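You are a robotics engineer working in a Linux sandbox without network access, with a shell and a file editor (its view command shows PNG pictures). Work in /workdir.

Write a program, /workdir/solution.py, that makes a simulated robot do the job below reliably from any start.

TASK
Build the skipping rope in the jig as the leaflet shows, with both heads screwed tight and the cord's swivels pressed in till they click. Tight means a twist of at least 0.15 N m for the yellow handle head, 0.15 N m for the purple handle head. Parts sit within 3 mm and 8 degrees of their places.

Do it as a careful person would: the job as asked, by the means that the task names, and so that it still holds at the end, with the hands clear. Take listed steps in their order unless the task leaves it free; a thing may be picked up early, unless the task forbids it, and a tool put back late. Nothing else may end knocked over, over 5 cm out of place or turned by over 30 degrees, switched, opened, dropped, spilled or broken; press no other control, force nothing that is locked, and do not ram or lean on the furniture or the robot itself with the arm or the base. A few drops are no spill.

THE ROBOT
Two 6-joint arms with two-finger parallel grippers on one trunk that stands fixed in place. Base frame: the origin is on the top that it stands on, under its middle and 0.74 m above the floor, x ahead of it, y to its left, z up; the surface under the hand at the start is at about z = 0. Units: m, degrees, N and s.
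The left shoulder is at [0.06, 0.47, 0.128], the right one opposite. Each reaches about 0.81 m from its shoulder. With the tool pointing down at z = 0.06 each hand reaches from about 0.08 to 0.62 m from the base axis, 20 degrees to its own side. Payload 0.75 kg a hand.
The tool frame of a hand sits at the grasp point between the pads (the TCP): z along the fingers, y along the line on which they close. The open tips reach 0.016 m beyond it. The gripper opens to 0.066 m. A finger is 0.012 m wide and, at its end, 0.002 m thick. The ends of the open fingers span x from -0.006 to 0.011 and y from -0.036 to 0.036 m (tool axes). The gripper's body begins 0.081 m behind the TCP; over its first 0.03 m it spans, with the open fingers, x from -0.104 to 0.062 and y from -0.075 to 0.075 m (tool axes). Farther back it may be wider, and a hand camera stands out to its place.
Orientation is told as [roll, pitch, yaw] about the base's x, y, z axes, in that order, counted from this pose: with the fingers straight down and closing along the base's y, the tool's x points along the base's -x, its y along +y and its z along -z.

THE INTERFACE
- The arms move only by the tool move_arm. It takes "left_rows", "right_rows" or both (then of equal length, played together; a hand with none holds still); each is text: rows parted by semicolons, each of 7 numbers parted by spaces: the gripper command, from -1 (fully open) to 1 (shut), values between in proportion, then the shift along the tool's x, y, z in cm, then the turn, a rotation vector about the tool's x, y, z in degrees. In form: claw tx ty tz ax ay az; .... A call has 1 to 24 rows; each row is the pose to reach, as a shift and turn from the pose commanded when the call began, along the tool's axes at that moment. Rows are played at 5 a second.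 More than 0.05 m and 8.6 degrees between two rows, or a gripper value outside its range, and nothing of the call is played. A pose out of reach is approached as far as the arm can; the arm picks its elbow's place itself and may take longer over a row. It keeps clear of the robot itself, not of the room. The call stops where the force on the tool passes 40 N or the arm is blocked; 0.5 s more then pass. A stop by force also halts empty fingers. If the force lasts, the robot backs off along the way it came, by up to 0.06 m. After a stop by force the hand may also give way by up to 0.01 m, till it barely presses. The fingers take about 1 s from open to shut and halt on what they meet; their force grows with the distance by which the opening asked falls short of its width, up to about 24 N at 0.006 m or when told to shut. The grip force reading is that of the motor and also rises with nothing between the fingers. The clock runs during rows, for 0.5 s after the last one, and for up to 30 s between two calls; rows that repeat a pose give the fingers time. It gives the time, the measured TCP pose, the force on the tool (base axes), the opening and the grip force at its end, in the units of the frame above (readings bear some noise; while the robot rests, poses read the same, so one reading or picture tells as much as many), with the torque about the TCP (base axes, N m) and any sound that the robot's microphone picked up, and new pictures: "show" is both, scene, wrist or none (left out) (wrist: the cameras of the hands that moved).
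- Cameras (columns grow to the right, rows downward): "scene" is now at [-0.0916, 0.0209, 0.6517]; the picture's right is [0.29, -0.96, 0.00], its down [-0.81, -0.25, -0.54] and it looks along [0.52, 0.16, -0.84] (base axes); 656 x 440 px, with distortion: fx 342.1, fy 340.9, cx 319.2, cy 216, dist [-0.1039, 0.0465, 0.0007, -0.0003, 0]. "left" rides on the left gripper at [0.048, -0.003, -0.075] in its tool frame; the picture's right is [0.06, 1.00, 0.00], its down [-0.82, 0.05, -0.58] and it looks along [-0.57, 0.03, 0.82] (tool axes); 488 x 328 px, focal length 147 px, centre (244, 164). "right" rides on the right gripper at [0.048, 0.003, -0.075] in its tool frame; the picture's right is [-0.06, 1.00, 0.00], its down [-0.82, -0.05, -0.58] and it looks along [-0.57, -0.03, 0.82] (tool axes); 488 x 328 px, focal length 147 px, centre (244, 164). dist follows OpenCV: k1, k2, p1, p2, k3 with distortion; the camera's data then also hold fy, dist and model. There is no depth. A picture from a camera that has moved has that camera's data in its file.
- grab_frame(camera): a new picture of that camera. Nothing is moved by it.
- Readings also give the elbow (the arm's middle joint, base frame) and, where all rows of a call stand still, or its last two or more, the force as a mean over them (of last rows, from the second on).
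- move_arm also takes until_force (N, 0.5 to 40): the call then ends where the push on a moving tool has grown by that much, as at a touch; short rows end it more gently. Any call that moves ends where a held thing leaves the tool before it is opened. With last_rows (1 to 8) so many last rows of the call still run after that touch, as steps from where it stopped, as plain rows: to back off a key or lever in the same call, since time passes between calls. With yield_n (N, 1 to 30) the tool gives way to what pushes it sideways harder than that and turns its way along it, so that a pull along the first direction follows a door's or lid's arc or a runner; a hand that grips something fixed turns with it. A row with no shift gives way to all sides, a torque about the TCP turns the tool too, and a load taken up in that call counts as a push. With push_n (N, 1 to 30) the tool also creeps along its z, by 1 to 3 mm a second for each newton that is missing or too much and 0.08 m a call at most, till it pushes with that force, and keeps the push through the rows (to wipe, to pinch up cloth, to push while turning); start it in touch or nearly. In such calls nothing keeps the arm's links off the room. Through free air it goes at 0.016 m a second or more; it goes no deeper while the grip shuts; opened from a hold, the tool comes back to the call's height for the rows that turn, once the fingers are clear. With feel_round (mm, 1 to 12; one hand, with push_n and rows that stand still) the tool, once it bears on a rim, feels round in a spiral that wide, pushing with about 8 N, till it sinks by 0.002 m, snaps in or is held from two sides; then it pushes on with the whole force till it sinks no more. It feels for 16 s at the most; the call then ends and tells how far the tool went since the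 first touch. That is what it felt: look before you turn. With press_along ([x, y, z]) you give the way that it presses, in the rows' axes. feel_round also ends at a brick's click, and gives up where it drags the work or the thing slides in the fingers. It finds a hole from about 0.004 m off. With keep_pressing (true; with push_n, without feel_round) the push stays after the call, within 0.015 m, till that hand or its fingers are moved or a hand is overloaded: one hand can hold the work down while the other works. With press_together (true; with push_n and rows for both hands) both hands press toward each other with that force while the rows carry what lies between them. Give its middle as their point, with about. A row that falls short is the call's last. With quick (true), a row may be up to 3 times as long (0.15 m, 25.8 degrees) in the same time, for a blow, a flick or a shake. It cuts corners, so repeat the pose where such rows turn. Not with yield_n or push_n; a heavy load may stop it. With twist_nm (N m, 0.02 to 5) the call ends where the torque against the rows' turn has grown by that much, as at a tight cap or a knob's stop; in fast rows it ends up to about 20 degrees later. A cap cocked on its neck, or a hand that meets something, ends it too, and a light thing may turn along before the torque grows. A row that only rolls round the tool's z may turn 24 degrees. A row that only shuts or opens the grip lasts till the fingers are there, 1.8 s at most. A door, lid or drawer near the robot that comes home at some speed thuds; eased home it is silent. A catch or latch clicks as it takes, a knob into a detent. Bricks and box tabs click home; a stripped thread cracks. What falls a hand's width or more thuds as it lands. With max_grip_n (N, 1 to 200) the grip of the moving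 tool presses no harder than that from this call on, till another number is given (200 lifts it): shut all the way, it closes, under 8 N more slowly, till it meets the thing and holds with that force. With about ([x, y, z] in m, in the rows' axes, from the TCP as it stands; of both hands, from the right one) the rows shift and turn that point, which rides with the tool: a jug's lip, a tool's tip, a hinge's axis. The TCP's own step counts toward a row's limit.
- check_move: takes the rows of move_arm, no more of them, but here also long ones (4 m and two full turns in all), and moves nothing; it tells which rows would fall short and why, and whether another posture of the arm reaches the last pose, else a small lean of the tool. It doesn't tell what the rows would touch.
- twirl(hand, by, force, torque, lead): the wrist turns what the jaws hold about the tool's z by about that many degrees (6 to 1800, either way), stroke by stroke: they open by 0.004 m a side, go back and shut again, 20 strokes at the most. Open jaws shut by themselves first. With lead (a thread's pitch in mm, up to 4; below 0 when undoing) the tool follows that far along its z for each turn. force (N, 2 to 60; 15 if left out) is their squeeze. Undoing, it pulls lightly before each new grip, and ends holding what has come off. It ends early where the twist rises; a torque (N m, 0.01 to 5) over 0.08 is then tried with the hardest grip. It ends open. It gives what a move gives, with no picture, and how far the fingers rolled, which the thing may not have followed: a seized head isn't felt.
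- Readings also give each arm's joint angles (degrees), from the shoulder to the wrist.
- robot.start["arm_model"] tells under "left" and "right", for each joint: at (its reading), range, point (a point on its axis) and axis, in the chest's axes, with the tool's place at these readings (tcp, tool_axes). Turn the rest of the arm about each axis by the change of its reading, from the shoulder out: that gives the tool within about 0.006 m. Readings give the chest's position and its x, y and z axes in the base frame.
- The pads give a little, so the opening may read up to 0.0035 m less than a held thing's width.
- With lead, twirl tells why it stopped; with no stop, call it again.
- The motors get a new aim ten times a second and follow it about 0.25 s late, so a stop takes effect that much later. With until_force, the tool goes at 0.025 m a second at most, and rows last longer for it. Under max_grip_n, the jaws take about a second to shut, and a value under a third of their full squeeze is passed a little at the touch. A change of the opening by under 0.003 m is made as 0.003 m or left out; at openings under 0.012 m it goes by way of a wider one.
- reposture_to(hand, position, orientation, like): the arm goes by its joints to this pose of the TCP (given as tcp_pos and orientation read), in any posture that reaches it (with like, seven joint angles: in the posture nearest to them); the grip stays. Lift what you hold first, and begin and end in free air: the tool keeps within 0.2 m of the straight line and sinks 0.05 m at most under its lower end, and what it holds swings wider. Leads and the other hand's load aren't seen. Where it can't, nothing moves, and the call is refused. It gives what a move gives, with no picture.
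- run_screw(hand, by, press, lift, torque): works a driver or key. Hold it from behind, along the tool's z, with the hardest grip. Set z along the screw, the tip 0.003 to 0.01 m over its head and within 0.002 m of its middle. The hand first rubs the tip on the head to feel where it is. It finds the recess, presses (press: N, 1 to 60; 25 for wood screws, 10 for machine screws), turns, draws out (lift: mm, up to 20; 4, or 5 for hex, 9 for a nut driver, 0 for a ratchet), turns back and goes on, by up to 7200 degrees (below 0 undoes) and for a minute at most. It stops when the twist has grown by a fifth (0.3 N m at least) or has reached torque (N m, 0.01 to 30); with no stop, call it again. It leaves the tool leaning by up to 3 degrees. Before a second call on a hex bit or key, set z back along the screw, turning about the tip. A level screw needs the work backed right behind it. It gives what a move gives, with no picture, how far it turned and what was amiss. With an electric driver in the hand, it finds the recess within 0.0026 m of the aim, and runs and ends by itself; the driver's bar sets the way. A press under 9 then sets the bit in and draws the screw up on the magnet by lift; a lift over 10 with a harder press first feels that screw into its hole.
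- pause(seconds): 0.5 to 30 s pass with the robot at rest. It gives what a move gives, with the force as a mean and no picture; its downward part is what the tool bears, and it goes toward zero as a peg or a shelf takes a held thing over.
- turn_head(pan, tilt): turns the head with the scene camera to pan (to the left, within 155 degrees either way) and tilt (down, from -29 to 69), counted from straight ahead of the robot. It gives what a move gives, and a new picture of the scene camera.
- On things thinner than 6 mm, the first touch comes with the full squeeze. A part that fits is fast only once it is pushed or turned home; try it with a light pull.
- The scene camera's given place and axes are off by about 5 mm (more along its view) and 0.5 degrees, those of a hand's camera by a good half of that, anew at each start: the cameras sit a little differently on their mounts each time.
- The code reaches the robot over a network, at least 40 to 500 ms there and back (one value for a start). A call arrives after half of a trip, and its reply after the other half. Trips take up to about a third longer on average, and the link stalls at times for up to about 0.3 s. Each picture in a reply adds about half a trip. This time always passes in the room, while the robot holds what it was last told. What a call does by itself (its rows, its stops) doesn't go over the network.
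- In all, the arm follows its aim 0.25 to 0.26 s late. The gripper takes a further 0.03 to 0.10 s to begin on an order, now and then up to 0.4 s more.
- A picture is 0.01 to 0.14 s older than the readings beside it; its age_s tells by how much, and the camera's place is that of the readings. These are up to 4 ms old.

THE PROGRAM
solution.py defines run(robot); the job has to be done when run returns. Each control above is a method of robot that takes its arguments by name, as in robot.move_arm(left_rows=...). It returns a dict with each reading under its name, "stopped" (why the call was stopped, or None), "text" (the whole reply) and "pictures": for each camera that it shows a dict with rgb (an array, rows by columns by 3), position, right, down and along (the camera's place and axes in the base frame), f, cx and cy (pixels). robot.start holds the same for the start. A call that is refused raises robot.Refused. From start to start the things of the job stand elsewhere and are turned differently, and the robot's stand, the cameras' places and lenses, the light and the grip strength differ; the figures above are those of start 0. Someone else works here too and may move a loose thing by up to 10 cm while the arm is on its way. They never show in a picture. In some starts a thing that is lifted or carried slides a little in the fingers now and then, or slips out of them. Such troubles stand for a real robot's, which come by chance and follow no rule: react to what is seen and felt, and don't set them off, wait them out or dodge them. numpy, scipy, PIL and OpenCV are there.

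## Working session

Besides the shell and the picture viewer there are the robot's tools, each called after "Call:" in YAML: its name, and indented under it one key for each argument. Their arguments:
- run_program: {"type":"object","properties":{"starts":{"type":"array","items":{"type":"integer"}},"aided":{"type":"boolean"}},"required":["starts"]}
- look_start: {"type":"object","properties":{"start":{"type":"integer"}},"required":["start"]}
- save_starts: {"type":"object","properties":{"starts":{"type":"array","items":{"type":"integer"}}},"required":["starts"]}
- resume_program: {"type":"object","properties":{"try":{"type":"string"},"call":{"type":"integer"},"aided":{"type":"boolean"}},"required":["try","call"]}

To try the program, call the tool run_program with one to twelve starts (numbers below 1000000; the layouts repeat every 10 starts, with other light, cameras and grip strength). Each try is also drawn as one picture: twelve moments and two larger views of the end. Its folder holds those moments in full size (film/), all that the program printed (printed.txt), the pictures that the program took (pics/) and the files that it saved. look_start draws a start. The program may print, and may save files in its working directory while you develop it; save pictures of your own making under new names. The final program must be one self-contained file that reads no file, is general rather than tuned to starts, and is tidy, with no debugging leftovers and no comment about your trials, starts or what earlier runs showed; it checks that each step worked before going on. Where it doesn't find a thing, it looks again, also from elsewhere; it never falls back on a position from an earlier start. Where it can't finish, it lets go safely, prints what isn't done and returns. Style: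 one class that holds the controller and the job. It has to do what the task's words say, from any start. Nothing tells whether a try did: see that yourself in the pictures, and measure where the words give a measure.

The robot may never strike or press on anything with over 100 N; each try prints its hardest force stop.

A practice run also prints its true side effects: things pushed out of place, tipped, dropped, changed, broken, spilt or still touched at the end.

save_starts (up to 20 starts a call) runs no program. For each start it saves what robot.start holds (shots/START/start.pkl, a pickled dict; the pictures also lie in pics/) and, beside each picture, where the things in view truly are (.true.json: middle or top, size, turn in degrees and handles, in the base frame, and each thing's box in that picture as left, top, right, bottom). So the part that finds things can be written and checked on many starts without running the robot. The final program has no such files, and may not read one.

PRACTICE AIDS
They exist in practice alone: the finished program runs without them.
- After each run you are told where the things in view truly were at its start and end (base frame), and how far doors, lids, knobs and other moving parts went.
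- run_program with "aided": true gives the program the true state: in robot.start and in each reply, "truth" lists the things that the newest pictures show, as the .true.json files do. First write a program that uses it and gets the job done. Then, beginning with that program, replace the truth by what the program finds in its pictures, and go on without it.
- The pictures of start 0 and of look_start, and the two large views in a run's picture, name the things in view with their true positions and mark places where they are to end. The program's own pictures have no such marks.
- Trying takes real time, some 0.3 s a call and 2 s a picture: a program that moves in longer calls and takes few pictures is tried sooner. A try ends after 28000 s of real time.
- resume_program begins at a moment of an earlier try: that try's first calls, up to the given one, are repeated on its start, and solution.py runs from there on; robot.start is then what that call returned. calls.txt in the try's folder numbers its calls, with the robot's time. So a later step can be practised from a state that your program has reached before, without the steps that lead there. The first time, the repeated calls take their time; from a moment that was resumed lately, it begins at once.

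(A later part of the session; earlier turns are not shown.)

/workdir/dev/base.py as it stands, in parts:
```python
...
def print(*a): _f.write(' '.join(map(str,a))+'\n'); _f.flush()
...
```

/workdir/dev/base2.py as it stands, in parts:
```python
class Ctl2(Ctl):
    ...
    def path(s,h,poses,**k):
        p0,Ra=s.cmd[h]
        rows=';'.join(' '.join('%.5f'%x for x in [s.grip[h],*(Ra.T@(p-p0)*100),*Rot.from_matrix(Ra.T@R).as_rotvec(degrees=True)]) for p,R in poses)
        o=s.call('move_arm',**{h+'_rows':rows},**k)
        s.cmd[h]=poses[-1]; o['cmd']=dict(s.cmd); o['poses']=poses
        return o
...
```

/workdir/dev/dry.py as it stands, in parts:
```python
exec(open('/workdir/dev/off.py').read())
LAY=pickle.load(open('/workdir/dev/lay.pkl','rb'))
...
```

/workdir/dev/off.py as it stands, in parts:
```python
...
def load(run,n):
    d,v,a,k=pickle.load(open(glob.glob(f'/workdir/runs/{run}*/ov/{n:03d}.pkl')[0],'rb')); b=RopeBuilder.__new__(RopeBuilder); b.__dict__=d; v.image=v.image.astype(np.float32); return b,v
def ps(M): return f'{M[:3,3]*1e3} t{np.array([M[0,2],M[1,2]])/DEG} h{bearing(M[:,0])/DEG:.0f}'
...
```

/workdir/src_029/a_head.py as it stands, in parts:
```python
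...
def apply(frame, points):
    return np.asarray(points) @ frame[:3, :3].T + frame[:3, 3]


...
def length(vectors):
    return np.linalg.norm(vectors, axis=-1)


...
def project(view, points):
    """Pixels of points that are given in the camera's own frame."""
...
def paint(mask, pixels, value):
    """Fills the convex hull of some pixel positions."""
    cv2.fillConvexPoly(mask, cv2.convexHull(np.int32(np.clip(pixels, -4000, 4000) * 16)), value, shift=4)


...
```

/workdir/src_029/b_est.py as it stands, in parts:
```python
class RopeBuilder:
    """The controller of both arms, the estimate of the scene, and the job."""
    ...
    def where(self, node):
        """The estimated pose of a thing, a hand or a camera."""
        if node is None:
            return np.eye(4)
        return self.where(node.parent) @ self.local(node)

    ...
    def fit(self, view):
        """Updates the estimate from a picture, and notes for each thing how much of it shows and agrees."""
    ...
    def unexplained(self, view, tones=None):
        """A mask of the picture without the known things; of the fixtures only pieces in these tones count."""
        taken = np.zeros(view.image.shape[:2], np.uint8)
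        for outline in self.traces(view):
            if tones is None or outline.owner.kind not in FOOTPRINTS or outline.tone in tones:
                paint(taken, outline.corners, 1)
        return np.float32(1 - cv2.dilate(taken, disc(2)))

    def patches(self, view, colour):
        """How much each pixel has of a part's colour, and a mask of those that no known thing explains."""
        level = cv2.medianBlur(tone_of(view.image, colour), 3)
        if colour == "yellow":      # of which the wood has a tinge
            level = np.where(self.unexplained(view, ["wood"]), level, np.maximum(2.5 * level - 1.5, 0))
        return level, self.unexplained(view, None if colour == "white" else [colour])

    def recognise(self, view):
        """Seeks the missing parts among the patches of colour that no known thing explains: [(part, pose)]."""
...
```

View /workdir/runs/029_start109/pics/006_scene.png

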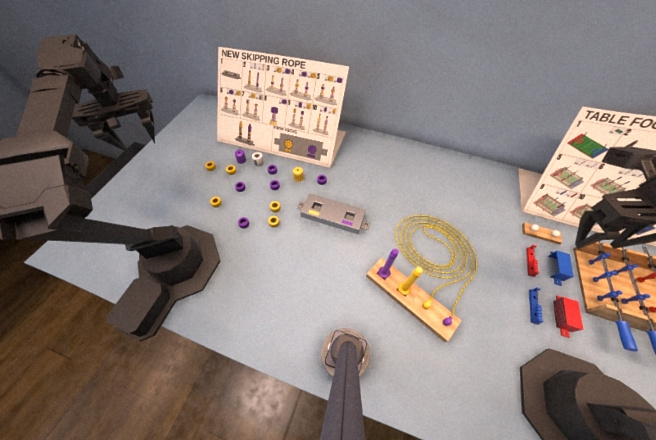

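```bash
cd /workdir; cat dev/off.py; sed -n 1,200p dev/wrap.py | cut -c1-220; cat dev/x8.py
```

```text
import pickle,glob,sys,time,json,os
exec(''.join(open(f).read() for f in sorted(glob.glob('/workdir/src/*.py'))))
np.set_printoptions(precision=2, suppress=True, linewidth=220)
def load(run,n):
    d,v,a,k=pickle.load(open(glob.glob(f'/workdir/runs/{run}*/ov/{n:03d}.pkl')[0],'rb')); b=RopeBuilder.__new__(RopeBuilder); b.__dict__=d; v.image=v.image.astype(np.float32); return b,v
def ps(M): return f'{M[:3,3]*1e3} t{np.array([M[0,2],M[1,2]])/DEG} h{bearing(M[:,0])/DEG:.0f}'
def overlay(b,view,sc=3):
    im=cv2.resize(np.clip(view.image[...,::-1],0,255).astype(np.uint8),None,fx=sc,fy=sc,interpolation=cv2.INTER_CUBIC)
    for o in b.outlines(view):
        e,f=find_edges(view.image,o,1.5)
        for u,g in zip(o.pixels,f): cv2.circle(im,tuple(np.round((u+.5)*sc-.5).astype(int).tolist()),1,(0,255,0) if g else (0,0,255),-1)
    return im

# ======================= development wrapper =======================
import pickle, os, time, copy, traceback
np.set_printoptions(precision=1, suppress=True, linewidth=220)
import ctypes
cv2.setNumThreads(1)
    for _n in ('openblas_set_num_threads','openblas_set_num_threads64_','scipy_openblas_set_num_threads','scipy_openblas_set_num_threads64_'):
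        try: getattr(ctypes.CDLL(_l),_n)(1)
        except Exception: pass
_f=open('out.txt','w')
def log(*a): _f.write(' '.join(' '.join(map(str,a)).split())+'\n'); _f.flush()
def ps(M): return f'{M[:3,3]*1e3} t{np.array([M[0,2],M[1,2]])/DEG} h{bearing(M[:,0])/DEG:.0f}'
def tilt(frame): return np.arccos(np.clip(frame[2, 2], -1, 1))
class Spy:
    def __init__(s,r): s.r=r; s.n=0; s.limit=1e9; s.start=r.start; s.Refused=r.Refused; s.truth=r.start.get('truth'); s.calls=open('rc.txt','w')
    def __getattr__(s,name):
        def call(**k):
            if s.n>s.limit: raise TimeoutError('practice limit')
            o=getattr(s.r,name)(**k); s.n+=1
            if o.get('truth') and o.get('pictures'): s.truth=o['truth']
            if 'clock' in o:
                h=k.get('hand') or ('right' if 'right_rows' in k else 'left'); s.last=o
                extra=[l for l in o['text'].split('\n') if not l.startswith(('clock','left_','right_','chest','head pan','left joints','right joints'))]
                line=f"{s.n} {o['clock']} {name} {h} { {a:b for a,b in k.items() if 'rows' not in a and a!='hand'} } {o[h+'_tcp_pos']} F{o[h+'_ft_force']} M{o[h+'_moment']} w{o[h+'_gripper_width']} g{o[h+'_finger_force']
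                s.calls.write(line+'\n'); s.calls.flush()
                if extra or o['stopped'] or name=='twirl' or 'push_n' in k: log('  >',line)
            return o
        return call
class Dev(RopeBuilder):
    def fit(self,view,*a,**k):
        os.makedirs('ov',exist_ok=True); n=self.robot.n
        r=self.robot; self.robot=None; im=view.image; view.image=im.astype(np.float16); pickle.dump((self.__dict__,view,a,k),open(f'ov/{n:03d}.pkl','wb')); self.robot=r; view.image=im
        out=super().fit(view,*a,**k)
        im=cv2.resize(np.clip(view.image[...,::-1],0,255).astype(np.uint8),None,fx=3,fy=3,interpolation=cv2.INTER_CUBIC)
        for o in self.outlines(view):
            e,f=find_edges(view.image,o,1.5)
            for u,g in zip(o.pixels,f): cv2.circle(im,tuple(np.round((u+.5)*3-.5).astype(int).tolist()),1,(0,255,0) if g else (0,0,255),-1)
        cv2.imwrite(f'ov/{n:03d}.jpg',im)
        log(' look',n,view.camera.name,' '.join(f'{(t.colour or " ")[0]}{t.kind[:3]}:{t.support:.1f}' for t in self.known() if t.shown>.3 and t.support<.5 and length(gap(self.where(view.camera),self.where(t))[:3])<.25),'
        return out
    def settle(self,hand,goal,point=(0,0,0),*a,**k):
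        n=self.robot.n; r=super().settle(hand,goal,point,*a,**k)
        log(' settle',self.robot.n-n,'calls err',(apply(self.where(hand),point)-apply(goal,point))*1e3,gap(goal,self.where(hand))[3:]/DEG); return r
    def recognise(self,view):
        f=super().recognise(view); log(' missing',[t.name for t in self.things if not t.found][:4],'finds',[(t.name,(p[:2,3]*1e3).round().tolist(),round(tilt(p)/DEG)) for t,p in f][:4],len(f)) if any(not t.found for t in
    def dip(self,hand,depth,force):
        n=self.robot.n; r=super().dip(hand,depth,force); log(f' dip {depth*1e3:.1f} sunk {r*1e3:.1f} in {self.robot.n-n}',hand.force); return r
    def hover(self,hand,thing,seat,other):
        super().hover(hand,thing,seat,other); log(' hovering',thing.name,gap(seat(),self.where(thing))[:3]*1e3,'at',self.where(thing)[:3,3]*1e3)
        T=self.robot.truth
        if T:
            for t in (T['things'] if isinstance(T,dict) else T):
                if length(self.where(thing)[:2,3]-t['centre'][:2])<.02 and t['foot_top_z'][1]>.14: log('   TRUE',t['name'],t['centre'],t['yaw'],t['tilt'],t['foot_top_z'])
    def read_display(self,view,c):
        r=super().read_display(view,c); log(' display',self.robot.n,r and round(wrapped(r)/DEG-90,1)); tr(self,'counter'); return r
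    def clears_robot(self,hand,tool,m):
        r=super().clears_robot(hand,tool,m)
        if not r: log(' veto',m,ps(tool))
        return r
    def play(self,hand,aims,**k):
        a0,q0=hand.aim.copy(),hand.joints.copy(); r=super().play(hand,aims,**k)
        import sys; pickle.dump((self.robot.n,hand.name,sys._getframe(1).f_code.co_name,a0,q0,np.array(aims),hand.joints.copy(),hand.force,hand.moment,bool(r['stopped'])),open('play.pkl','ab')); return r
    def install(self,action,hand,thing,base,position):
        log('STEP',self.robot.n,thing.name,'on',base.name)
        def act(*a):
            try: action(*a)
            except Exception as e: log('SETBACK',self.robot.n,str(e)[:150],[f.name for f in traceback.extract_tb(e.__traceback__)][1:]); raise
        super().install(act,hand,thing,base,position); self.mark('done')
    def is_seen(self,hand,thing):
        r=super().is_seen(hand,thing); log(' seen' if r else ' UNSEEN',self.robot.n,thing.name,round(thing.support,2),round(thing.shown,2),ps(self.local(thing)))
        if thing.kind!='ring': tr(self,thing.kind)
        return r
    def tighten(self,hand):
        n,q=self.robot.n,hand.joints[5]; r=super().tighten(hand); log(' tighten',r,self.robot.n-n,f'{q/DEG:.0f} to {hand.joints[5]/DEG:.0f}',hand.moment.tolist()); return r
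    def mark(self,name):
        r=self.robot; self.robot=None; pickle.dump(self.__dict__,open(f'ck_{r.n}.pkl','wb')); self.robot=r; log('MARK',name,r.n)
    def calib(self):
        sd=np.sqrt(np.abs(np.diag(self.covariance)))
        for h in self.hands:
            i=np.r_[h.slot,h.camera.slot]; u=np.r_[[1/DEG]*6,[1e3]*6,[1/DEG]*3]
            log(h.name,(self.state[i]*u).round(2).tolist(),'sd',(sd[i]*u).round(2).tolist(),self.state[h.camera.edge_bias].round(2).tolist())
def resume(robot,path):
    b=Dev.__new__(Dev); b.__dict__=pickle.load(open('/workdir/runs/'+path,'rb')); b.robot=Spy(robot); b.robot.n=int(path.split('_')[-1][:-4]); return b
def tr(b,*names):
    T=b.robot.truth
    if not T: return
    for t in (T['things'] if isinstance(T,dict) else T):
        if any(n in t['name'] for n in names): log('   TRUE',t['name'],t['centre'],'yaw',t['yaw'],'tilt',t['tilt'],t['foot_top_z'])
class Dropper(Dev):
    """Practice only: lets parts go on the way, to exercise the recovery."""
    open_from=None
    def rows(self,hand,aims):
        r=super().rows(hand,aims)
        if self.open_from is not None:
            k=hand.name+'_rows'; R=[x.split() for x in r[k].split(';')]
            for x in R[self.open_from:]: x[0]='-0.6'
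            r[k]=';'.join(' '.join(x) for x in R)
        return r
    def play(self,hand,aims,**k):
        t=self.held(hand); names=[f.name for f in traceback.extract_stack()]
        if t and 'travel' in names and 'fetch' not in names and 'withdraw' not in names and self.drops.get(t.kind,0)>getattr(t,'dropped',0):
            P=np.array([self.forward(hand,a)[0][:2,3] for a in aims]); d=length(P-P[0])
            if d[-1]>.06:
                t.dropped=getattr(t,'dropped',0)+1; self.open_from=max(0,int(np.argmax(d>self.rng.uniform(.25,.8)*d[-1]))-1)
                try: super().play(hand,aims[:self.open_from+3],**k)
                finally: self.open_from=None
                log('DROP',self.robot.n,t.name,ps(self.where(hand))); self.set_jaws(hand,0)
        return super().play(hand,aims,**k)
def _grasp(self,hand,thing,seats):
    t0=time.process_time(); r=None
    try: r=RopeBuilder.choose_grasp(self,hand,thing,seats); return r
    finally:
        if thing.upset or r is None:
            log('grasp',self.robot.n,thing.name,'mid',apply(self.where(thing),HEIGHT[thing.kind]/2*UP)*1e3,'axis',self.where(thing)[:3,2]*10,r and f'{r[0].name} w{r[1]*1e3:.0f} lean{np.arcsin(-r[2][2,0])/DEG:.0f} head{be
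def near(b,thing):
    T=b.robot.truth
    if not T: return
    T=[t for t in (T['things'] if isinstance(T,dict) else T) if thing.kind in t['name'] and (thing.colour in t['name'] or thing.kind=='counter')]
    if T:
        t=min(T,key=lambda t:length(apply(b.where(thing),HEIGHT[thing.kind]/2*UP)-t['centre'])); log('   true',t['centre'],'yaw',t['yaw'],'tilt',t['tilt'])
def _tp(self,view,thing,places):
    self.fit=lambda v:RopeBuilder.fit(self,v); self.find_pin=lambda *a:RopeBuilder.find_pin(self,*a); self.is_upside_down=lambda *a:RopeBuilder.is_upside_down(self,*a)
    try: RopeBuilder.try_poses(self,view,thing,places)
    finally: del self.fit,self.find_pin,self.is_upside_down
    st=self.state.copy(),self.covariance.copy(),thing.support,thing.shown; self.fit(view); self.state,self.covariance,thing.support,thing.shown=st
    log('poses',self.robot.n,thing.name,len(places),round(thing.support,2))
Dev.try_poses=_tp
def _put(self,hand,thing,w):
    log('put_down',self.robot.n,thing.name,round(self.lean_on(thing))); RopeBuilder.put_down(self,hand,thing,w); near(self,thing)
Dev.choose_grasp=_grasp; Dev.put_down=_put
def ticket(tag):
    for i in range(99):
        try: os.mkdir(f'/tmp/ticket_{tag}_{i}'); return i
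        except FileExistsError: pass
def _ud(self,view,thing):
    r=RopeBuilder.is_upside_down(self,view,thing); log(' ends',self.robot.n,thing.name,'FLIP' if r else 'ok',np.median(self.colours(view, thing, [lathe((5.2, 38)), lathe((10, 38))]).mean(-1), 1)); return r
Dev.is_upside_down=_ud
def _fp(self,view,thing):
    r=RopeBuilder.find_pin(self,view,thing); log(' ends',self.robot.n,thing.name,round(length(r)/DEG)); return r
Dev.find_pin=_fp
def run(robot):
    b=Dev(Spy(robot)); b.build(); b.calib()
```

View /workdir/runs/029_start109/pics/008_scene.png

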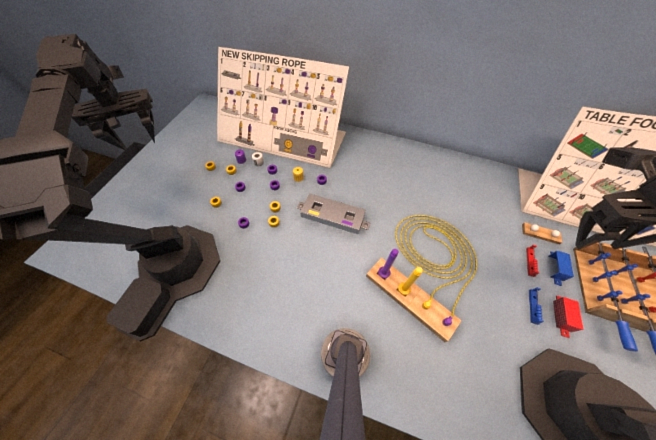

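```bash
cd /workdir; ls runs/029_start109/ov | grep -E '^(00[0-9]|01[0-9]|6[0-9][0-9]|71[0-9])\.pkl' | tr '\n' ' '; cat > dev/t20.py <<'E'
exec(open('/workdir/dev/off.py').read())
tiles=[]
for n in map(int,sys.argv[2:]):
    b,v=load(sys.argv[1],n); b.fit(v)
    c=[t for t in b.things if t.kind=='counter'][0]; c.found=False; c.parent=None
    level,free=b.patches(v,'white')
    boards=b.boards(v,b.unexplained(v)); eye=b.where(v.camera)
    for board in boards: paint(free, project(v, apply(np.linalg.inv(eye), board.corners)), 0)
    g=b.guesses
    def gg(*a):
        for s,p in g(*a):
            if a[-1]=='counter': print(n,v.camera.name,'guess',round(s,3),ps(p))
            yield s,p
    b.guesses=gg
    f=b.recognise(v); print(n,[(t.name,ps(p)) for t,p in f if t.kind=='counter'], 'boards',len(boards),'furn',len(b.furniture),'fallen',b.fallen)
    im=np.clip(v.image[...,::-1],0,255).astype(np.uint8)
    m=np.dstack([level*free*255,level*free*255,level*255]).astype(np.uint8)
    tiles.append(cv2.resize(np.hstack([im,m]),(1312,440)))
cv2.imwrite('/workdir/v/w.png',np.vstack(tiles))
E
OMP_NUM_THREADS=1 python3 dev/t20.py 029_start109 7 637 675 715
```

```text
007.pkl 008.pkl 010.pkl 012.pkl 014.pkl 017.pkl 019.pkl 600.pkl 611.pkl 612.pkl 613.pkl 618.pkl 619.pkl 620.pkl 625.pkl 626.pkl 627.pkl 632.pkl 633.pkl 634.pkl 637.pkl 639.pkl 640.pkl 641.pkl 649.pkl 650.pkl 651.pkl 656.pkl 657.pkl 658.pkl 663.pkl 664.pkl 665.pkl 670.pkl 671.pkl 672.pkl 675.pkl 677.pkl 678.pkl 679.pkl 687.pkl 688.pkl 689.pkl 694.pkl 695.pkl 696.pkl 710.pkl 713.pkl 719.pkl 7 scene guess 0.687 [ 20.66 388.41   0.  ] t[0. 0.] h0
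7 scene guess 0.766 [29.49 15.02  0.  ] t[0. 0.] h0
7 scene guess 0.803 [  93.48 -485.78    0.  ] t[0. 0.] h0
7 scene guess 0.777 [ 98.9  393.46   0.  ] t[0. 0.] h0
7 scene guess 0.85 [ 127.77 -425.73    0.  ] t[0. 0.] h0
7 [('white counter', '[ 127.77 -425.73    0.  ] t[0. 0.] h0')] boards 3 furn 4 fallen False
637 left guess 0.574 [146.47 513.96   0.  ] t[0. 0.] h0
637 left guess 0.86 [511.34 440.99   0.  ] t[0. 0.] h0
637 [('white counter', '[511.34 440.99   0.  ] t[0. 0.] h0')] boards 1 furn 4 fallen True
675 left guess 0.566 [145.64 514.7    0.  ] t[0. 0.] h0
675 left guess 0.855 [458.34 433.9    0.  ] t[0. 0.] h0
675 left guess 0.86 [512.67 439.76   0.  ] t[0. 0.] h0
675 [('white counter', '[512.67 439.76   0.  ] t[0. 0.] h0')] boards 1 furn 4 fallen TrueTraceback (most recent call last):
  File "/workdir/dev/t20.py", line 4, in <module>
    b,v=load(sys.argv[1],n); b.fit(v)
        ~~~~^^^^^^^^^^^^^^^
  File "<string>", line 5, in load
IndexError: list index out of range
```

```bash
cd /workdir; OMP_NUM_THREADS=1 python3 dev/t20.py 029_start109 7 637 713 10
```

```text
7 scene guess 0.687 [ 20.66 388.41   0.  ] t[0. 0.] h0
7 scene guess 0.766 [29.49 15.02  0.  ] t[0. 0.] h0
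7 scene guess 0.803 [  93.48 -485.78    0.  ] t[0. 0.] h0
7 scene guess 0.777 [ 98.9  393.46   0.  ] t[0. 0.] h0
7 scene guess 0.85 [ 127.77 -425.73    0.  ] t[0. 0.] h0
7 [('white counter', '[ 127.77 -425.73    0.  ] t[0. 0.] h0')] boards 3 furn 4 fallen False
637 left guess 0.574 [146.47 513.96   0.  ] t[0. 0.] h0
637 left guess 0.86 [511.34 440.99   0.  ] t[0. 0.] h0
637 [('white counter', '[511.34 440.99   0.  ] t[0. 0.] h0')] boards 1 furn 4 fallen True
713 left guess 0.587 [146.51 513.95   0.  ] t[0. 0.] h0
713 left guess 0.871 [459.26 433.92   0.  ] t[0. 0.] h0
713 left guess 0.856 [513.29 439.82   0.  ] t[0. 0.] h0
713 [('white counter', '[459.26 433.92   0.  ] t[0. 0.] h0')] boards 1 furn 4 fallen True
10 left guess 0.937 [462.98 438.87   0.  ] t[0. 0.] h0
10 [('white counter', '[462.98 438.87   0.  ] t[0. 0.] h0')] boards 1 furn 4 fallen False
```

View /workdir/v/w.png

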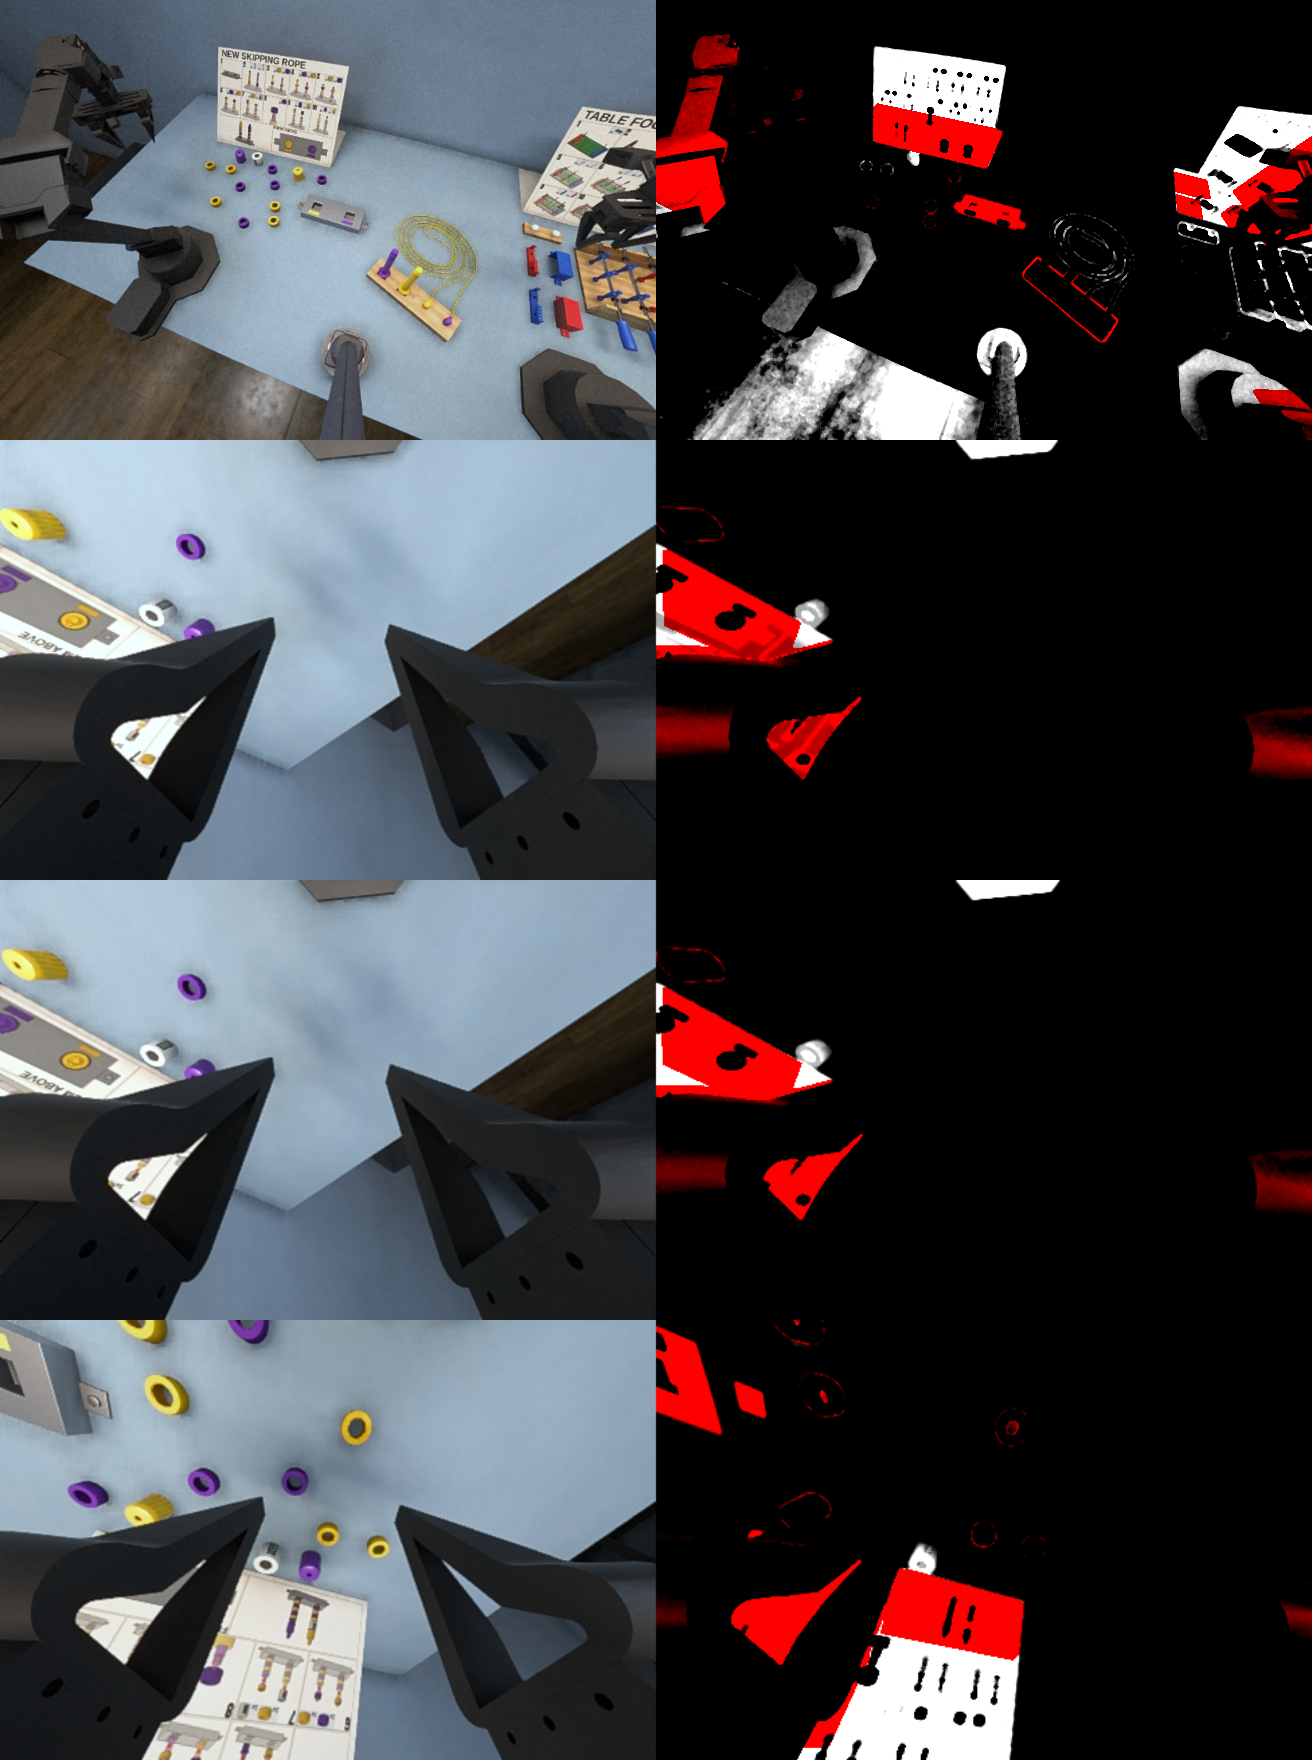

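```bash
cd /workdir; cat > dev/t21.py <<'E'
exec(open('/workdir/dev/off.py').read())
cv2.setNumThreads(1)
for run in sys.argv[1:]:
  for d in sorted(glob.glob(f'/workdir/runs/{run}*')):
    ns=sorted(int(os.path.basename(f)[:-4]) for f in glob.glob(d+'/ov/*.pkl'))
    if not ns or ns[0]>20: continue
    cks=sorted(int(f.split('_')[-1][:-4]) for f in glob.glob(d+'/ck_*.pkl'))
    if len(cks)<8: continue
    D=pickle.load(open(f'{d}/ck_{cks[7]}.pkl','rb')); b=RopeBuilder.__new__(RopeBuilder); b.__dict__=D
    c=[t for t in b.things if t.kind=='counter'][0]
    true=b.where(c)[:2,3] if c.found else np.zeros(2)
    if '109' in d: true=np.array([.454,.437])
    out=[]
    for n in ns[:10]:
        D,v,a,k=pickle.load(open(f'{d}/ov/{n:03d}.pkl','rb')); b=RopeBuilder.__new__(RopeBuilder); b.__dict__=D; v.image=v.image.astype(np.float32)
        if not hasattr(b,'fallen'): b.fallen=False
        b.fit(v)
        c=[t for t in b.things if t.kind=='counter'][0]; c.found=False; c.parent=None
        b.things=[t for t in b.things if t.found or t is c]
        g=b.guesses; res=[]
        def gg(*a):
            for s,p in g(*a):
                res.append((s,p)); yield s,p
        b.guesses=gg; b.recognise(v)
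        T=[s for s,p in res if length(p[:2,3]-true)<.022]; F=[(round(float(s),2),*(p[:2,3]*1e3).round().astype(int).tolist()) for s,p in res if length(p[:2,3]-true)>=.022 and s>.78]
        out.append(f"{v.camera.name[0]}{max(T,default=0):.2f}"+(str(F) if F else ''))
    print(os.path.basename(d),(true*1e3).round(),' '.join(out),flush=True)
E
(OMP_NUM_THREADS=1 timeout 550 python3 dev/t21.py 029 > /tmp/a.txt 2>&1 &  OMP_NUM_THREADS=1 timeout 550 python3 dev/t21.py 028 026 > /tmp/b.txt 2>&1; wait); cat /tmp/a.txt /tmp/b.txt | cut -c1-400
```

```text
029_start100 [464. 344.] s0.00 l0.89[(0.87, 538, 648)] l0.00 l0.93[(0.78, 726, 179)] l0.87[(0.87, 50, 381)] l0.00 l0.57 l0.96 r0.00[(0.8, 37, -4), (0.79, 407, -50)] r0.00
029_start101 [450. 312.] s0.97[(0.8, 614, -523), (0.81, 722, 379)] l0.00[(0.9, 508, 630)] l0.76 l0.89 l0.91[(0.85, 26, -2)] l0.00 l0.92 l0.95 r0.00[(0.83, 377, -95)] r0.00
029_start102 [431. 368.] s0.95[(0.8, 556, -494)] l0.93 l0.00 l0.84[(0.81, 518, 629), (0.78, 728, 180)] l0.84[(0.81, 515, 350), (0.83, 579, 242)] l0.70 l0.00 l0.89[(0.83, 513, 441)] r0.00 r0.00
029_start103 [444. 395.] s0.97 l0.98 l0.00 l0.00[(0.81, 513, 613)] l0.00[(0.83, -20, 25), (0.83, 590, 206)] l0.00 l0.00 l0.96[(0.78, 515, 425)] r0.00 r0.00
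029_start104 [466. 438.] s0.96[(0.8, 556, -483), (0.79, 628, -528)] l0.86 l0.93 l0.00[(0.78, 729, 217)] l0.00[(0.79, 43, 384)] l0.00 l0.00[(0.85, 419, -102), (0.83, 492, 32), (0.83, 492, 32)] l0.84 r0.00[(0.78, 530, -125)] r0.00
029_start105 [451. 395.] s0.00[(0.78, -17, 34), (0.79, 32, 12)] l0.96 l0.00 l0.00 l0.00[(0.85, 39, 391)] l0.00 l0.00 l0.99 r0.00 r0.00
029_start106 [451. 309.] s0.96 l0.98 l0.00[(0.84, 518, 408)] l0.91 l0.91 l0.00 l0.91[(0.8, 510, -48)] l0.96[(0.82, 521, 437)] r0.00[(0.81, 564, -518)] r0.00
029_start107 [430. 367.] s0.97[(0.79, 545, -474), (0.81, 615, -523)] l0.98[(0.85, 524, 642)] l0.00 l0.89[(0.78, 727, 173)] l0.86 l0.86 l0.00 l0.88[(0.82, 520, 644)] r0.00[(0.82, 333, -39)] r0.00
029_start108 [432. 354.] s0.00 l0.97 l0.00 l0.86 l0.00[(0.81, 91, 378)] l0.00 l0.00 l0.89 r0.00[(0.8, 453, -28)] r0.00
029_start109 [454. 437.] s0.00[(0.8, 93, -486), (0.85, 128, -426)] l0.96[(0.9, 514, 465)] l0.94 l0.00[(0.84, 516, 379)] l0.00[(0.85, 30, 2), (0.8, 87, 386), (0.91, 519, 330), (0.84, 595, 191)] l0.00 l0.00 l0.95 r0.00 r0.00
029_start114 [471. 443.] s0.97 l0.87 l0.90 l0.00 l0.00 l0.00 l0.00[(0.86, 419, -106), (0.86, 419, -105)] l0.00[(0.85, 503, 441)] r0.00 r0.00
029_start115 [449. 390.] s0.98[(0.79, 23, -25)] l0.94 l0.00[(0.84, 518, 418)] l0.82 l0.00[(0.82, 43, 385)] l0.00 l0.00 l0.98 r0.00 r0.00
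026_start72 [335. 190.] s0.00[(0.98, 425, 368)] l0.00[(0.98, 425, 363), (0.86, 512, 424)] l0.00 l0.00[(0.94, 426, 364)] l0.00[(0.84, 6, 29), (0.79, 373, -57), (0.9, 424, 363), (0.82, 507, 342), (0.84, 571, 234)] l0.00[(0.85, 423, 367)] l0.00 l0.00[(0.96, 426, 363), (0.84, 505, 440), (0.89, 511, 649)] r0.00 r0.00
```

```bash
cd /workdir; sed -n 262,302p src/d_job.py; cat src/c_move.py
```

```text
            again = (pointing(spot, bearing(place[:, 2]), -30 * DEG) if is_lying(place)
                     else self.outward(worker, spot, 0, grip.leans[0]))
            cost += self.cost(hand, tool, body, obstacles, 30 * MM) + 2 * length(gap(self.where(hand), tool)[:3])
            if cost < np.inf:
                cost += min(self.cost(worker, again, body, obstacles, 30 * MM), 5 + 20 * length(spot - worker.pivots[0]))
            options.append((cost, tool, again) if hand is worker else (cost, tool))
        tool = self.first_clear(hand, options)
        if tool is None:
            raise RuntimeError(f"there is no room to put down the {thing.name}")
        self.make_way(self.other(hand), tool)
        self.travel(hand, raised(tool, LIFT))
        if thing.kind == "core" and not is_lying(self.where(thing)):
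            self.look(hand.camera)
            tool = self.come_to_rest(thing, tool @ self.local(thing)) @ np.linalg.inv(self.local(thing))
        self.glide(hand, tool, 8 * MM)
        place = self.come_to_rest(thing, self.where(thing))
        self.lose(thing)
        self.set_loose(thing, place)
        self.set_jaws(hand, width)
        self.back_off(hand)
        self.stays(hand, thing)

    @staticmethod
    def come_to_rest(thing, place):
        """The pose that a part takes on the table when it is let go just over it."""
        axis, middle = place[:3, 2], pose(HEIGHT[thing.kind] / 2 * UP)
        tip = np.cross(axis, axis * [1, 1, 0] if is_lying(place) else UP)
        place = moved(place @ middle, np.r_[0, 0, 0, tip]) @ np.linalg.inv(middle)
        return raised(place, -min(apply(place, points)[:, 2].min() for points, _ in SHAPES[thing.kind]))

    def at_ease(self, hand, thing, place, turned=0.0):
        """A place for a held round part, turned about its axis so that the hand heads outward."""
        heading = bearing(self.outward(hand, place[:3, 3], turned)[:, 1]) - bearing(self.local(thing)[1])
        return place @ standing((0, 0, 0), heading - bearing(place[:, 0]))

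    def cost_to_seat(self, hand, thing, base, rest):
        tool = self.where(base) @ rest @ np.linalg.inv(self.local(thing))
        return self.cost(hand, tool, self.body(hand, GRIPS[thing.kind].width), self.obstacles(hand, base))

    def hover(self, hand, thing, mouth, other):
        """Holds a part over the pose that mouth() gives, exactly on the arc along which a dip will lower it."""
    # ------------------------------------------------------------------ motion

    def rows(self, hand, aims):
        """The rows that lead an arm through a list of joint aims."""
        origin = np.linalg.inv(self.forward(hand, hand.aim)[0])
        rows = []
        for aim in aims:
            step = gap(np.eye(4), origin @ self.forward(hand, aim)[0])
            rows.append(" ".join(f"{v:.4f}" for v in (1 - 2 * hand.jaws / OPEN, *step[:3] * 100, *step[3:] / DEG)))
        return {hand.name + "_rows": ";".join(rows)}

    def clears_robot(self, hand, tool, margin):
        """Whether the arm stays off the robot's own body with the tool there, or by a margin nearer its shoulder."""
        inward = (hand.pivots[0] - tool[:3, 3]) * [1, 1, 0]
        joints = self.posture(hand, pose(margin * inward / length(inward)) @ tool)
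        return joints is not None and "would meet" not in self.robot.check_move(**self.rows(hand, [joints]))["text"]

    def play(self, hand, aims, **options):
        """Sends an arm through a list of joint aims."""
        reply, held = self.take_readings(self.robot.move_arm(**self.rows(hand, aims), **options)), self.held(hand)
        stop = reply["stopped"] or ("out of reach" if "out of reach" in reply["text"] else None)
        hand.aim = hand.joints if stop else aims[-1]
        if held and held.kind == "swivel":
            held.clicked |= "snap" in reply["text"] or "click" in reply["text"]
        if stop and "torque" not in stop:
            raise RuntimeError(f"the {hand.name} hand stopped: {stop}")
        if held and not self.has_grip(hand):
            raise RuntimeError(f"the {held.name} has slipped out of the fingers")
        return reply

    @staticmethod
    def has_grip(hand):
        return hand.opening > 10 * MM

    def follow(self, hand, track):
        """Moves an arm along joint readings, aiming ahead by what the joints' friction takes."""
        track = np.array([hand.joints, *track])
        lead, aims = np.clip(hand.aim - hand.joints, -FRICTION / 2, FRICTION / 2), []
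        for before, joints in zip(track, track[1:]):
            lead = np.clip(lead + 8 * (joints - before), -0.8 * FRICTION, 0.8 * FRICTION)
            aims.append(joints + lead)
        self.play(hand, aims)
        if length(hand.force) < 12:     # the aim is not reported, but a free arm comes to rest near it
            ahead = hand.aim - hand.joints
            ahead += 0.6 * (lead - ahead) * (np.abs(lead) > 0.75 * FRICTION)
            hand.aim = hand.joints + np.clip(ahead, -1.5 * FRICTION, 1.5 * FRICTION)

    @staticmethod
    def heading_of(hand, tool):
        """A tool's heading, counted so that it lies within half a turn of the arm's own direction."""
        outward = bearing(tool[:3, 3] - hand.pivots[0])
        return outward + wrapped(bearing(tool[:, 1]) - 90 * DEG - outward)

    def line(self, hand, start, goal):
        """Closely spaced tool poses from one pose to another."""
        spin = self.heading_of(hand, goal) - self.heading_of(hand, start)
        step = gap(start, moved(goal, np.r_[0, 0, 0, -spin * UP]))
        count = int(max(length(step[:3]) / (12 * MM), (abs(spin) + length(step[3:])) / (6 * DEG))) + 2
        return [moved(moved(start, share * step), np.r_[0, 0, 0, share * spin * UP])
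                for share in np.linspace(0, 1, count)]

    def route(self, hand, tools, pace=30 * MM):
        """Moves through closely spaced tool poses, easing in and out."""
        track, rows = [hand.joints], [0.0]
        for before, tool in zip(tools, tools[1:]):
            track.append(self.joints_for(hand, tool, np.maximum(track[-1], [-9, -9, BENT, -9, -9, -9])))
            if track[-1] is None:
                raise RuntimeError(f"the {hand.name} hand cannot reach {tool[:3, 3].round(3)}")
            step = gap(before, tool)
            rows.append(rows[-1] + 1.6 * max(length(step[:3]) / pace, length(step[3:]) / (7 * DEG), 1e-6))
        calls = int(rows[-1] / 22) + 1
        shares = (1 - np.cos(np.linspace(0, np.pi, int(rows[-1] / calls) + 3)[1:])) / 2
        for call in range(calls):
            joints = [np.interp((call + shares) * rows[-1] / calls, rows, column) for column in np.transpose(track)]
            self.follow(hand, np.transpose(joints))

    def glide(self, hand, goal, pace=30 * MM):
        self.route(hand, self.line(hand, self.where(hand), goal), pace)

    def body(self, hand, jaws):
        """Points on a hand and on what it holds, in the tool's frame."""
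        held = [apply(self.local(thing), points[::len(points) // 32 + 1])
                for thing in self.known() if thing.parent is hand for points, _ in SHAPES[thing.kind]]
        return np.vstack([GRIPPER, JAW + [0, jaws / 2, 0], (JAW + [0, jaws / 2, 0]) * [1, -1, 1], *held])

    def obstacles(self, hand, *exempt):
        """What stands on the table, as upright prisms."""
        prisms = list(self.furniture)
        for thing in self.known():
            if thing.parent is not hand and not any(thing is other for other in exempt):
                place = self.where(thing)
                prisms += [prism(apply(place, points[::3 if len(points) > 8 else 1]))
                           for points, tone in SHAPES[thing.kind] if tone in ("own", "wood", None)]
        return prisms

    @staticmethod
    def room(points, obstacles):
        """The least distance between points and obstacles, up to 40 mm."""
        least = 40 * MM
        for obstacle in obstacles:
            low = points[points[:, 2] < obstacle.top + least]
            least = np.maximum(outside(obstacle, low), low[:, 2] - obstacle.top).min(initial=least)
        return least

    def round_furniture(self, hand, start, goal, body):
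        """Tool poses from start to goal that swerve round what is tall."""
        tools = self.line(hand, start, goal)
        for tall in 2 * self.furniture:
            depths = ramped([max(0, 3 * MM - self.room(apply(tool, body), [tall])) for tool in tools])
            deepest = tools[depths.argmax()][:, 3]
            away = tall.walls[(tall.walls @ deepest).argmax(), :3] * [1, 1, 0]
            tools = [pose(depth * away) @ tool for tool, depth in zip(tools, depths)]
        return self.line(hand, start, tools[0]) + tools[1:-1] + self.line(hand, tools[-1], goal)

    def over_things(self, hand, tools, body, margin=18 * MM):
        """Tool poses raised into one arch that clears the table and the things on it."""
        points = np.array([apply(tool, body) for tool in tools])
        lifts = np.maximum(margin - points[..., 2].min(1), 0)
        for obstacle in self.obstacles(hand)[len(self.furniture):]:
            needed = (obstacle.top + margin - points[..., 2]) * (outside(obstacle, points) < margin)
            lifts = np.maximum(lifts, needed.max(1))
        heights = lifts + np.array(tools)[:, 2, 3]
        heights = ramped(np.minimum(np.maximum.accumulate(heights), np.maximum.accumulate(heights[::-1])[::-1]))
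        return [raised(tool, height - tool[2, 3]) for tool, height in zip(tools, heights)]

    def within_reach(self, hand, tool):
        """A tool pose, leaning as much farther out or in as the arm needs to get there with its wrist bent."""
        axis = np.cross(tool[:3, 2], tool[:3, 3] - hand.pivots[0])
        for lean in sorted(range(-30, 50, 2), key=abs):
            leaning = moved(tool, np.r_[0, 0, 0, lean * DEG * axis / length(axis)])
            if self.is_easy(hand, self.posture(hand, leaning)):
                return leaning
        return tool

    def travel(self, hand, goal):
        """Goes to the goal: round what is tall, and just high enough over everything else."""
        start, body = self.where(hand), self.body(hand, hand.opening)
        across = self.round_furniture(hand, start, goal, body)
        for _ in range(2):
            across = [self.within_reach(hand, tool) for tool in self.over_things(hand, across, body)]
        for leg in (self.line(hand, start, across[0]), across, self.line(hand, across[-1], goal)):
            if leg is across or np.abs(gap(leg[0], leg[-1])).max() > MM:
                self.route(hand, leg)

    def nudge(self, hand, change):
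        """Turns some joints by small angles, while friction holds the others."""
        before, lead = hand.joints, hand.aim - hand.joints
        way = np.sign(change) * (np.abs(change) > 0.05 * DEG)
        lead = np.where(way, way * np.maximum(way * lead, 0.6 * FRICTION), np.clip(lead, -FRICTION / 3, FRICTION / 3))
        self.play(hand, [before + lead + share * change * np.abs(way) for share in (0.2, 0.6, 1)])
        sliding = way * (hand.joints - before) > 0.07 * DEG
        hand.aim = hand.aim + 0.6 * sliding * (hand.joints + 0.8 * way * FRICTION - hand.aim)

    def settle(self, hand, goal, point=(0, 0, 0), within=MM, slack=1.2 * MM):
        """Brings a point that rides with the tool to where it is at the goal, with some slack in the shoulder."""
        target = self.joints_for(hand, goal, hand.joints)
        for _ in range(14):
            error = apply(goal, point) - apply(self.where(hand), point)
            levers = self.levers(hand, point)
            change = target - hand.joints
            rough = np.abs(change) > np.array([0.25, 9, 0.35, 0.9, 0.9, 1.0]) * DEG
            change *= rough * [1, 0, 1, 0, 0, 1]
            change[[1, 3, 4]] = np.linalg.solve(levers[[1, 3, 4]].T, error - change @ levers)
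            sink = change[1] * levers[1]
            if not rough.any() and length(error - sink) < within and length(sink) < slack:
                break
            change[1] *= length(sink) > 0.8 * slack
            self.nudge(hand, change)
            if hand.force[2] > 15:
                self.relax(hand)
                break

    def levers(self, hand, point):
        """How a point that rides with the tool moves with each joint."""
        tool, pivots, axes = self.forward(hand, hand.joints)
        return np.cross(axes, apply(tool, point) - pivots)

    def set_jaws(self, hand, width, force=200):
        """Opens or shuts the fingers, with the arm relaxed."""
        if np.abs(hand.aim - hand.joints).sum() > 4 * DEG:
            self.relax(hand)
        hand.jaws = width
        self.play(hand, [hand.joints] * (2 if width else 5), max_grip_n=force)

    def posture(self, hand, tool):
        """The joint readings for a tool pose with the elbow up, or None."""
        outward = bearing(tool[:3, 3] - hand.pivots[0])
        swing, roll = np.sign(hand.axes[[0, 5], 2]) * [outward, self.heading_of(hand, tool) - outward]
        return self.joints_for(hand, tool, np.array([swing, 0.3, 1.2, 0, 1.2, roll]))

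    @staticmethod
    def is_easy(hand, joints, bent=BENT):
        """Whether there is a posture, and it keeps off the ends of the joints' ranges."""
        return (joints is not None and min(joints[2], joints[4]) > bent
                and np.min([joints - hand.limits[:, 0], hand.limits[:, 1] - joints]) > 4 * DEG)

    def strain(self, hand, tool):
        """How awkward it is for an arm to hold the tool so; infinite where it cannot."""
        joints = self.posture(hand, tool)
        if not self.is_easy(hand, joints, 22 * DEG):
            return np.inf
        return (25 * DEG / joints[2]) ** 2 + (25 * DEG / joints[4]) ** 2 + joints[3] ** 2 + 0.1 * joints[5] ** 2

    def cost(self, hand, tool, body, obstacles, wanted=9 * MM):
        """How awkward and crowded a tool pose is, with the way there and the lift after; infinite if it will not do."""
        strain = max(self.strain(hand, raised(tool, lift)) for lift in (0, LIFT))
        if (strain == np.inf or apply(tool, GRIPPER)[:, 2].min() < 10 * MM
                or not self.is_easy(hand, self.posture(hand, tool @ pose(-STAND_OFF * UP)))):
            return np.inf
        room = self.room(np.vstack([apply(tool, body - back * UP) for back in (0, STAND_OFF / 2, STAND_OFF)]),
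                         [each for each in obstacles if outside(each, tool[:3, 3]) < 0.25])
        if room < -MM or self.room(self.forearm(hand, tool) - 10 * MM * UP, obstacles) < 39 * MM:
            return np.inf
        return strain + 5 * max(0, 1 - room / wanted) ** 2

    def forearm(self, hand, tool):
        """Points along the middle of the forearm, with the tool at a pose."""
        pivots = self.forward(hand, self.posture(hand, tool))[1]
        return np.linspace(pivots[2], pivots[4], 16)

    def dip(self, hand, depth, force):
        """Lowers a held part by the shoulder, till it is that deep, meets that force or clicks; returns the depth."""
        down = np.eye(6)[1] / -self.levers(hand, (0, 0, 0))[1, 2]
        start, height, sunk = hand.joints, self.where(hand)[2, 3], 0.0
        aim = start + np.clip(hand.aim - start, -FRICTION / 3, FRICTION / 3)
        aim[1] = start[1] + 0.6 * FRICTION[1] * np.sign(down[1])
        for _ in range(int(depth / MM + 2 * force) + 4):
            aim, before = aim + np.where(down, 1.2 * MM * down, 0.7 * (start - hand.joints)), sunk
            self.play(hand, [aim] * 3)
            sunk = height - self.where(hand)[2, 3]
            if sunk > depth or self.held(hand).clicked or (hand.force[2] > force and sunk - before < 0.6 * MM):
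                break
        return sunk

    def relax(self, hand):
        """Eases off until an arm no longer presses."""
        self.play(hand, np.linspace(hand.aim, hand.joints, 7)[1:])

    def roll(self, hand, angle, step=20 * DEG, **options):
        """Turns the last joint alone, till the tool is that far anticlockwise of the arm's own direction."""
        last = np.r_[hand.aim[:5], angle * np.sign(hand.axes[5, 2])]
        count = min(24, int(abs(last[5] - hand.aim[5]) / step) + 1)
        return self.play(hand, np.linspace(hand.aim, last, count + 1)[1:], **options)

    @staticmethod
    def around(hand, reach, swing):
        """A spot on the table, that far from an arm's shoulder and swung that many degrees toward the other arm."""
        return hand.pivots[0] * [1, 1, 0] + reach * spun(-np.sign(hand.pivots[0, 1]) * swing)[:3, 0]

    def outward(self, hand, position, turned=0.0, lean=0.0):
        """A tool pose that heads away from the arm's shoulder."""
        return pointing(position, bearing(position - hand.pivots[0]) + turned * DEG, lean * DEG)
```

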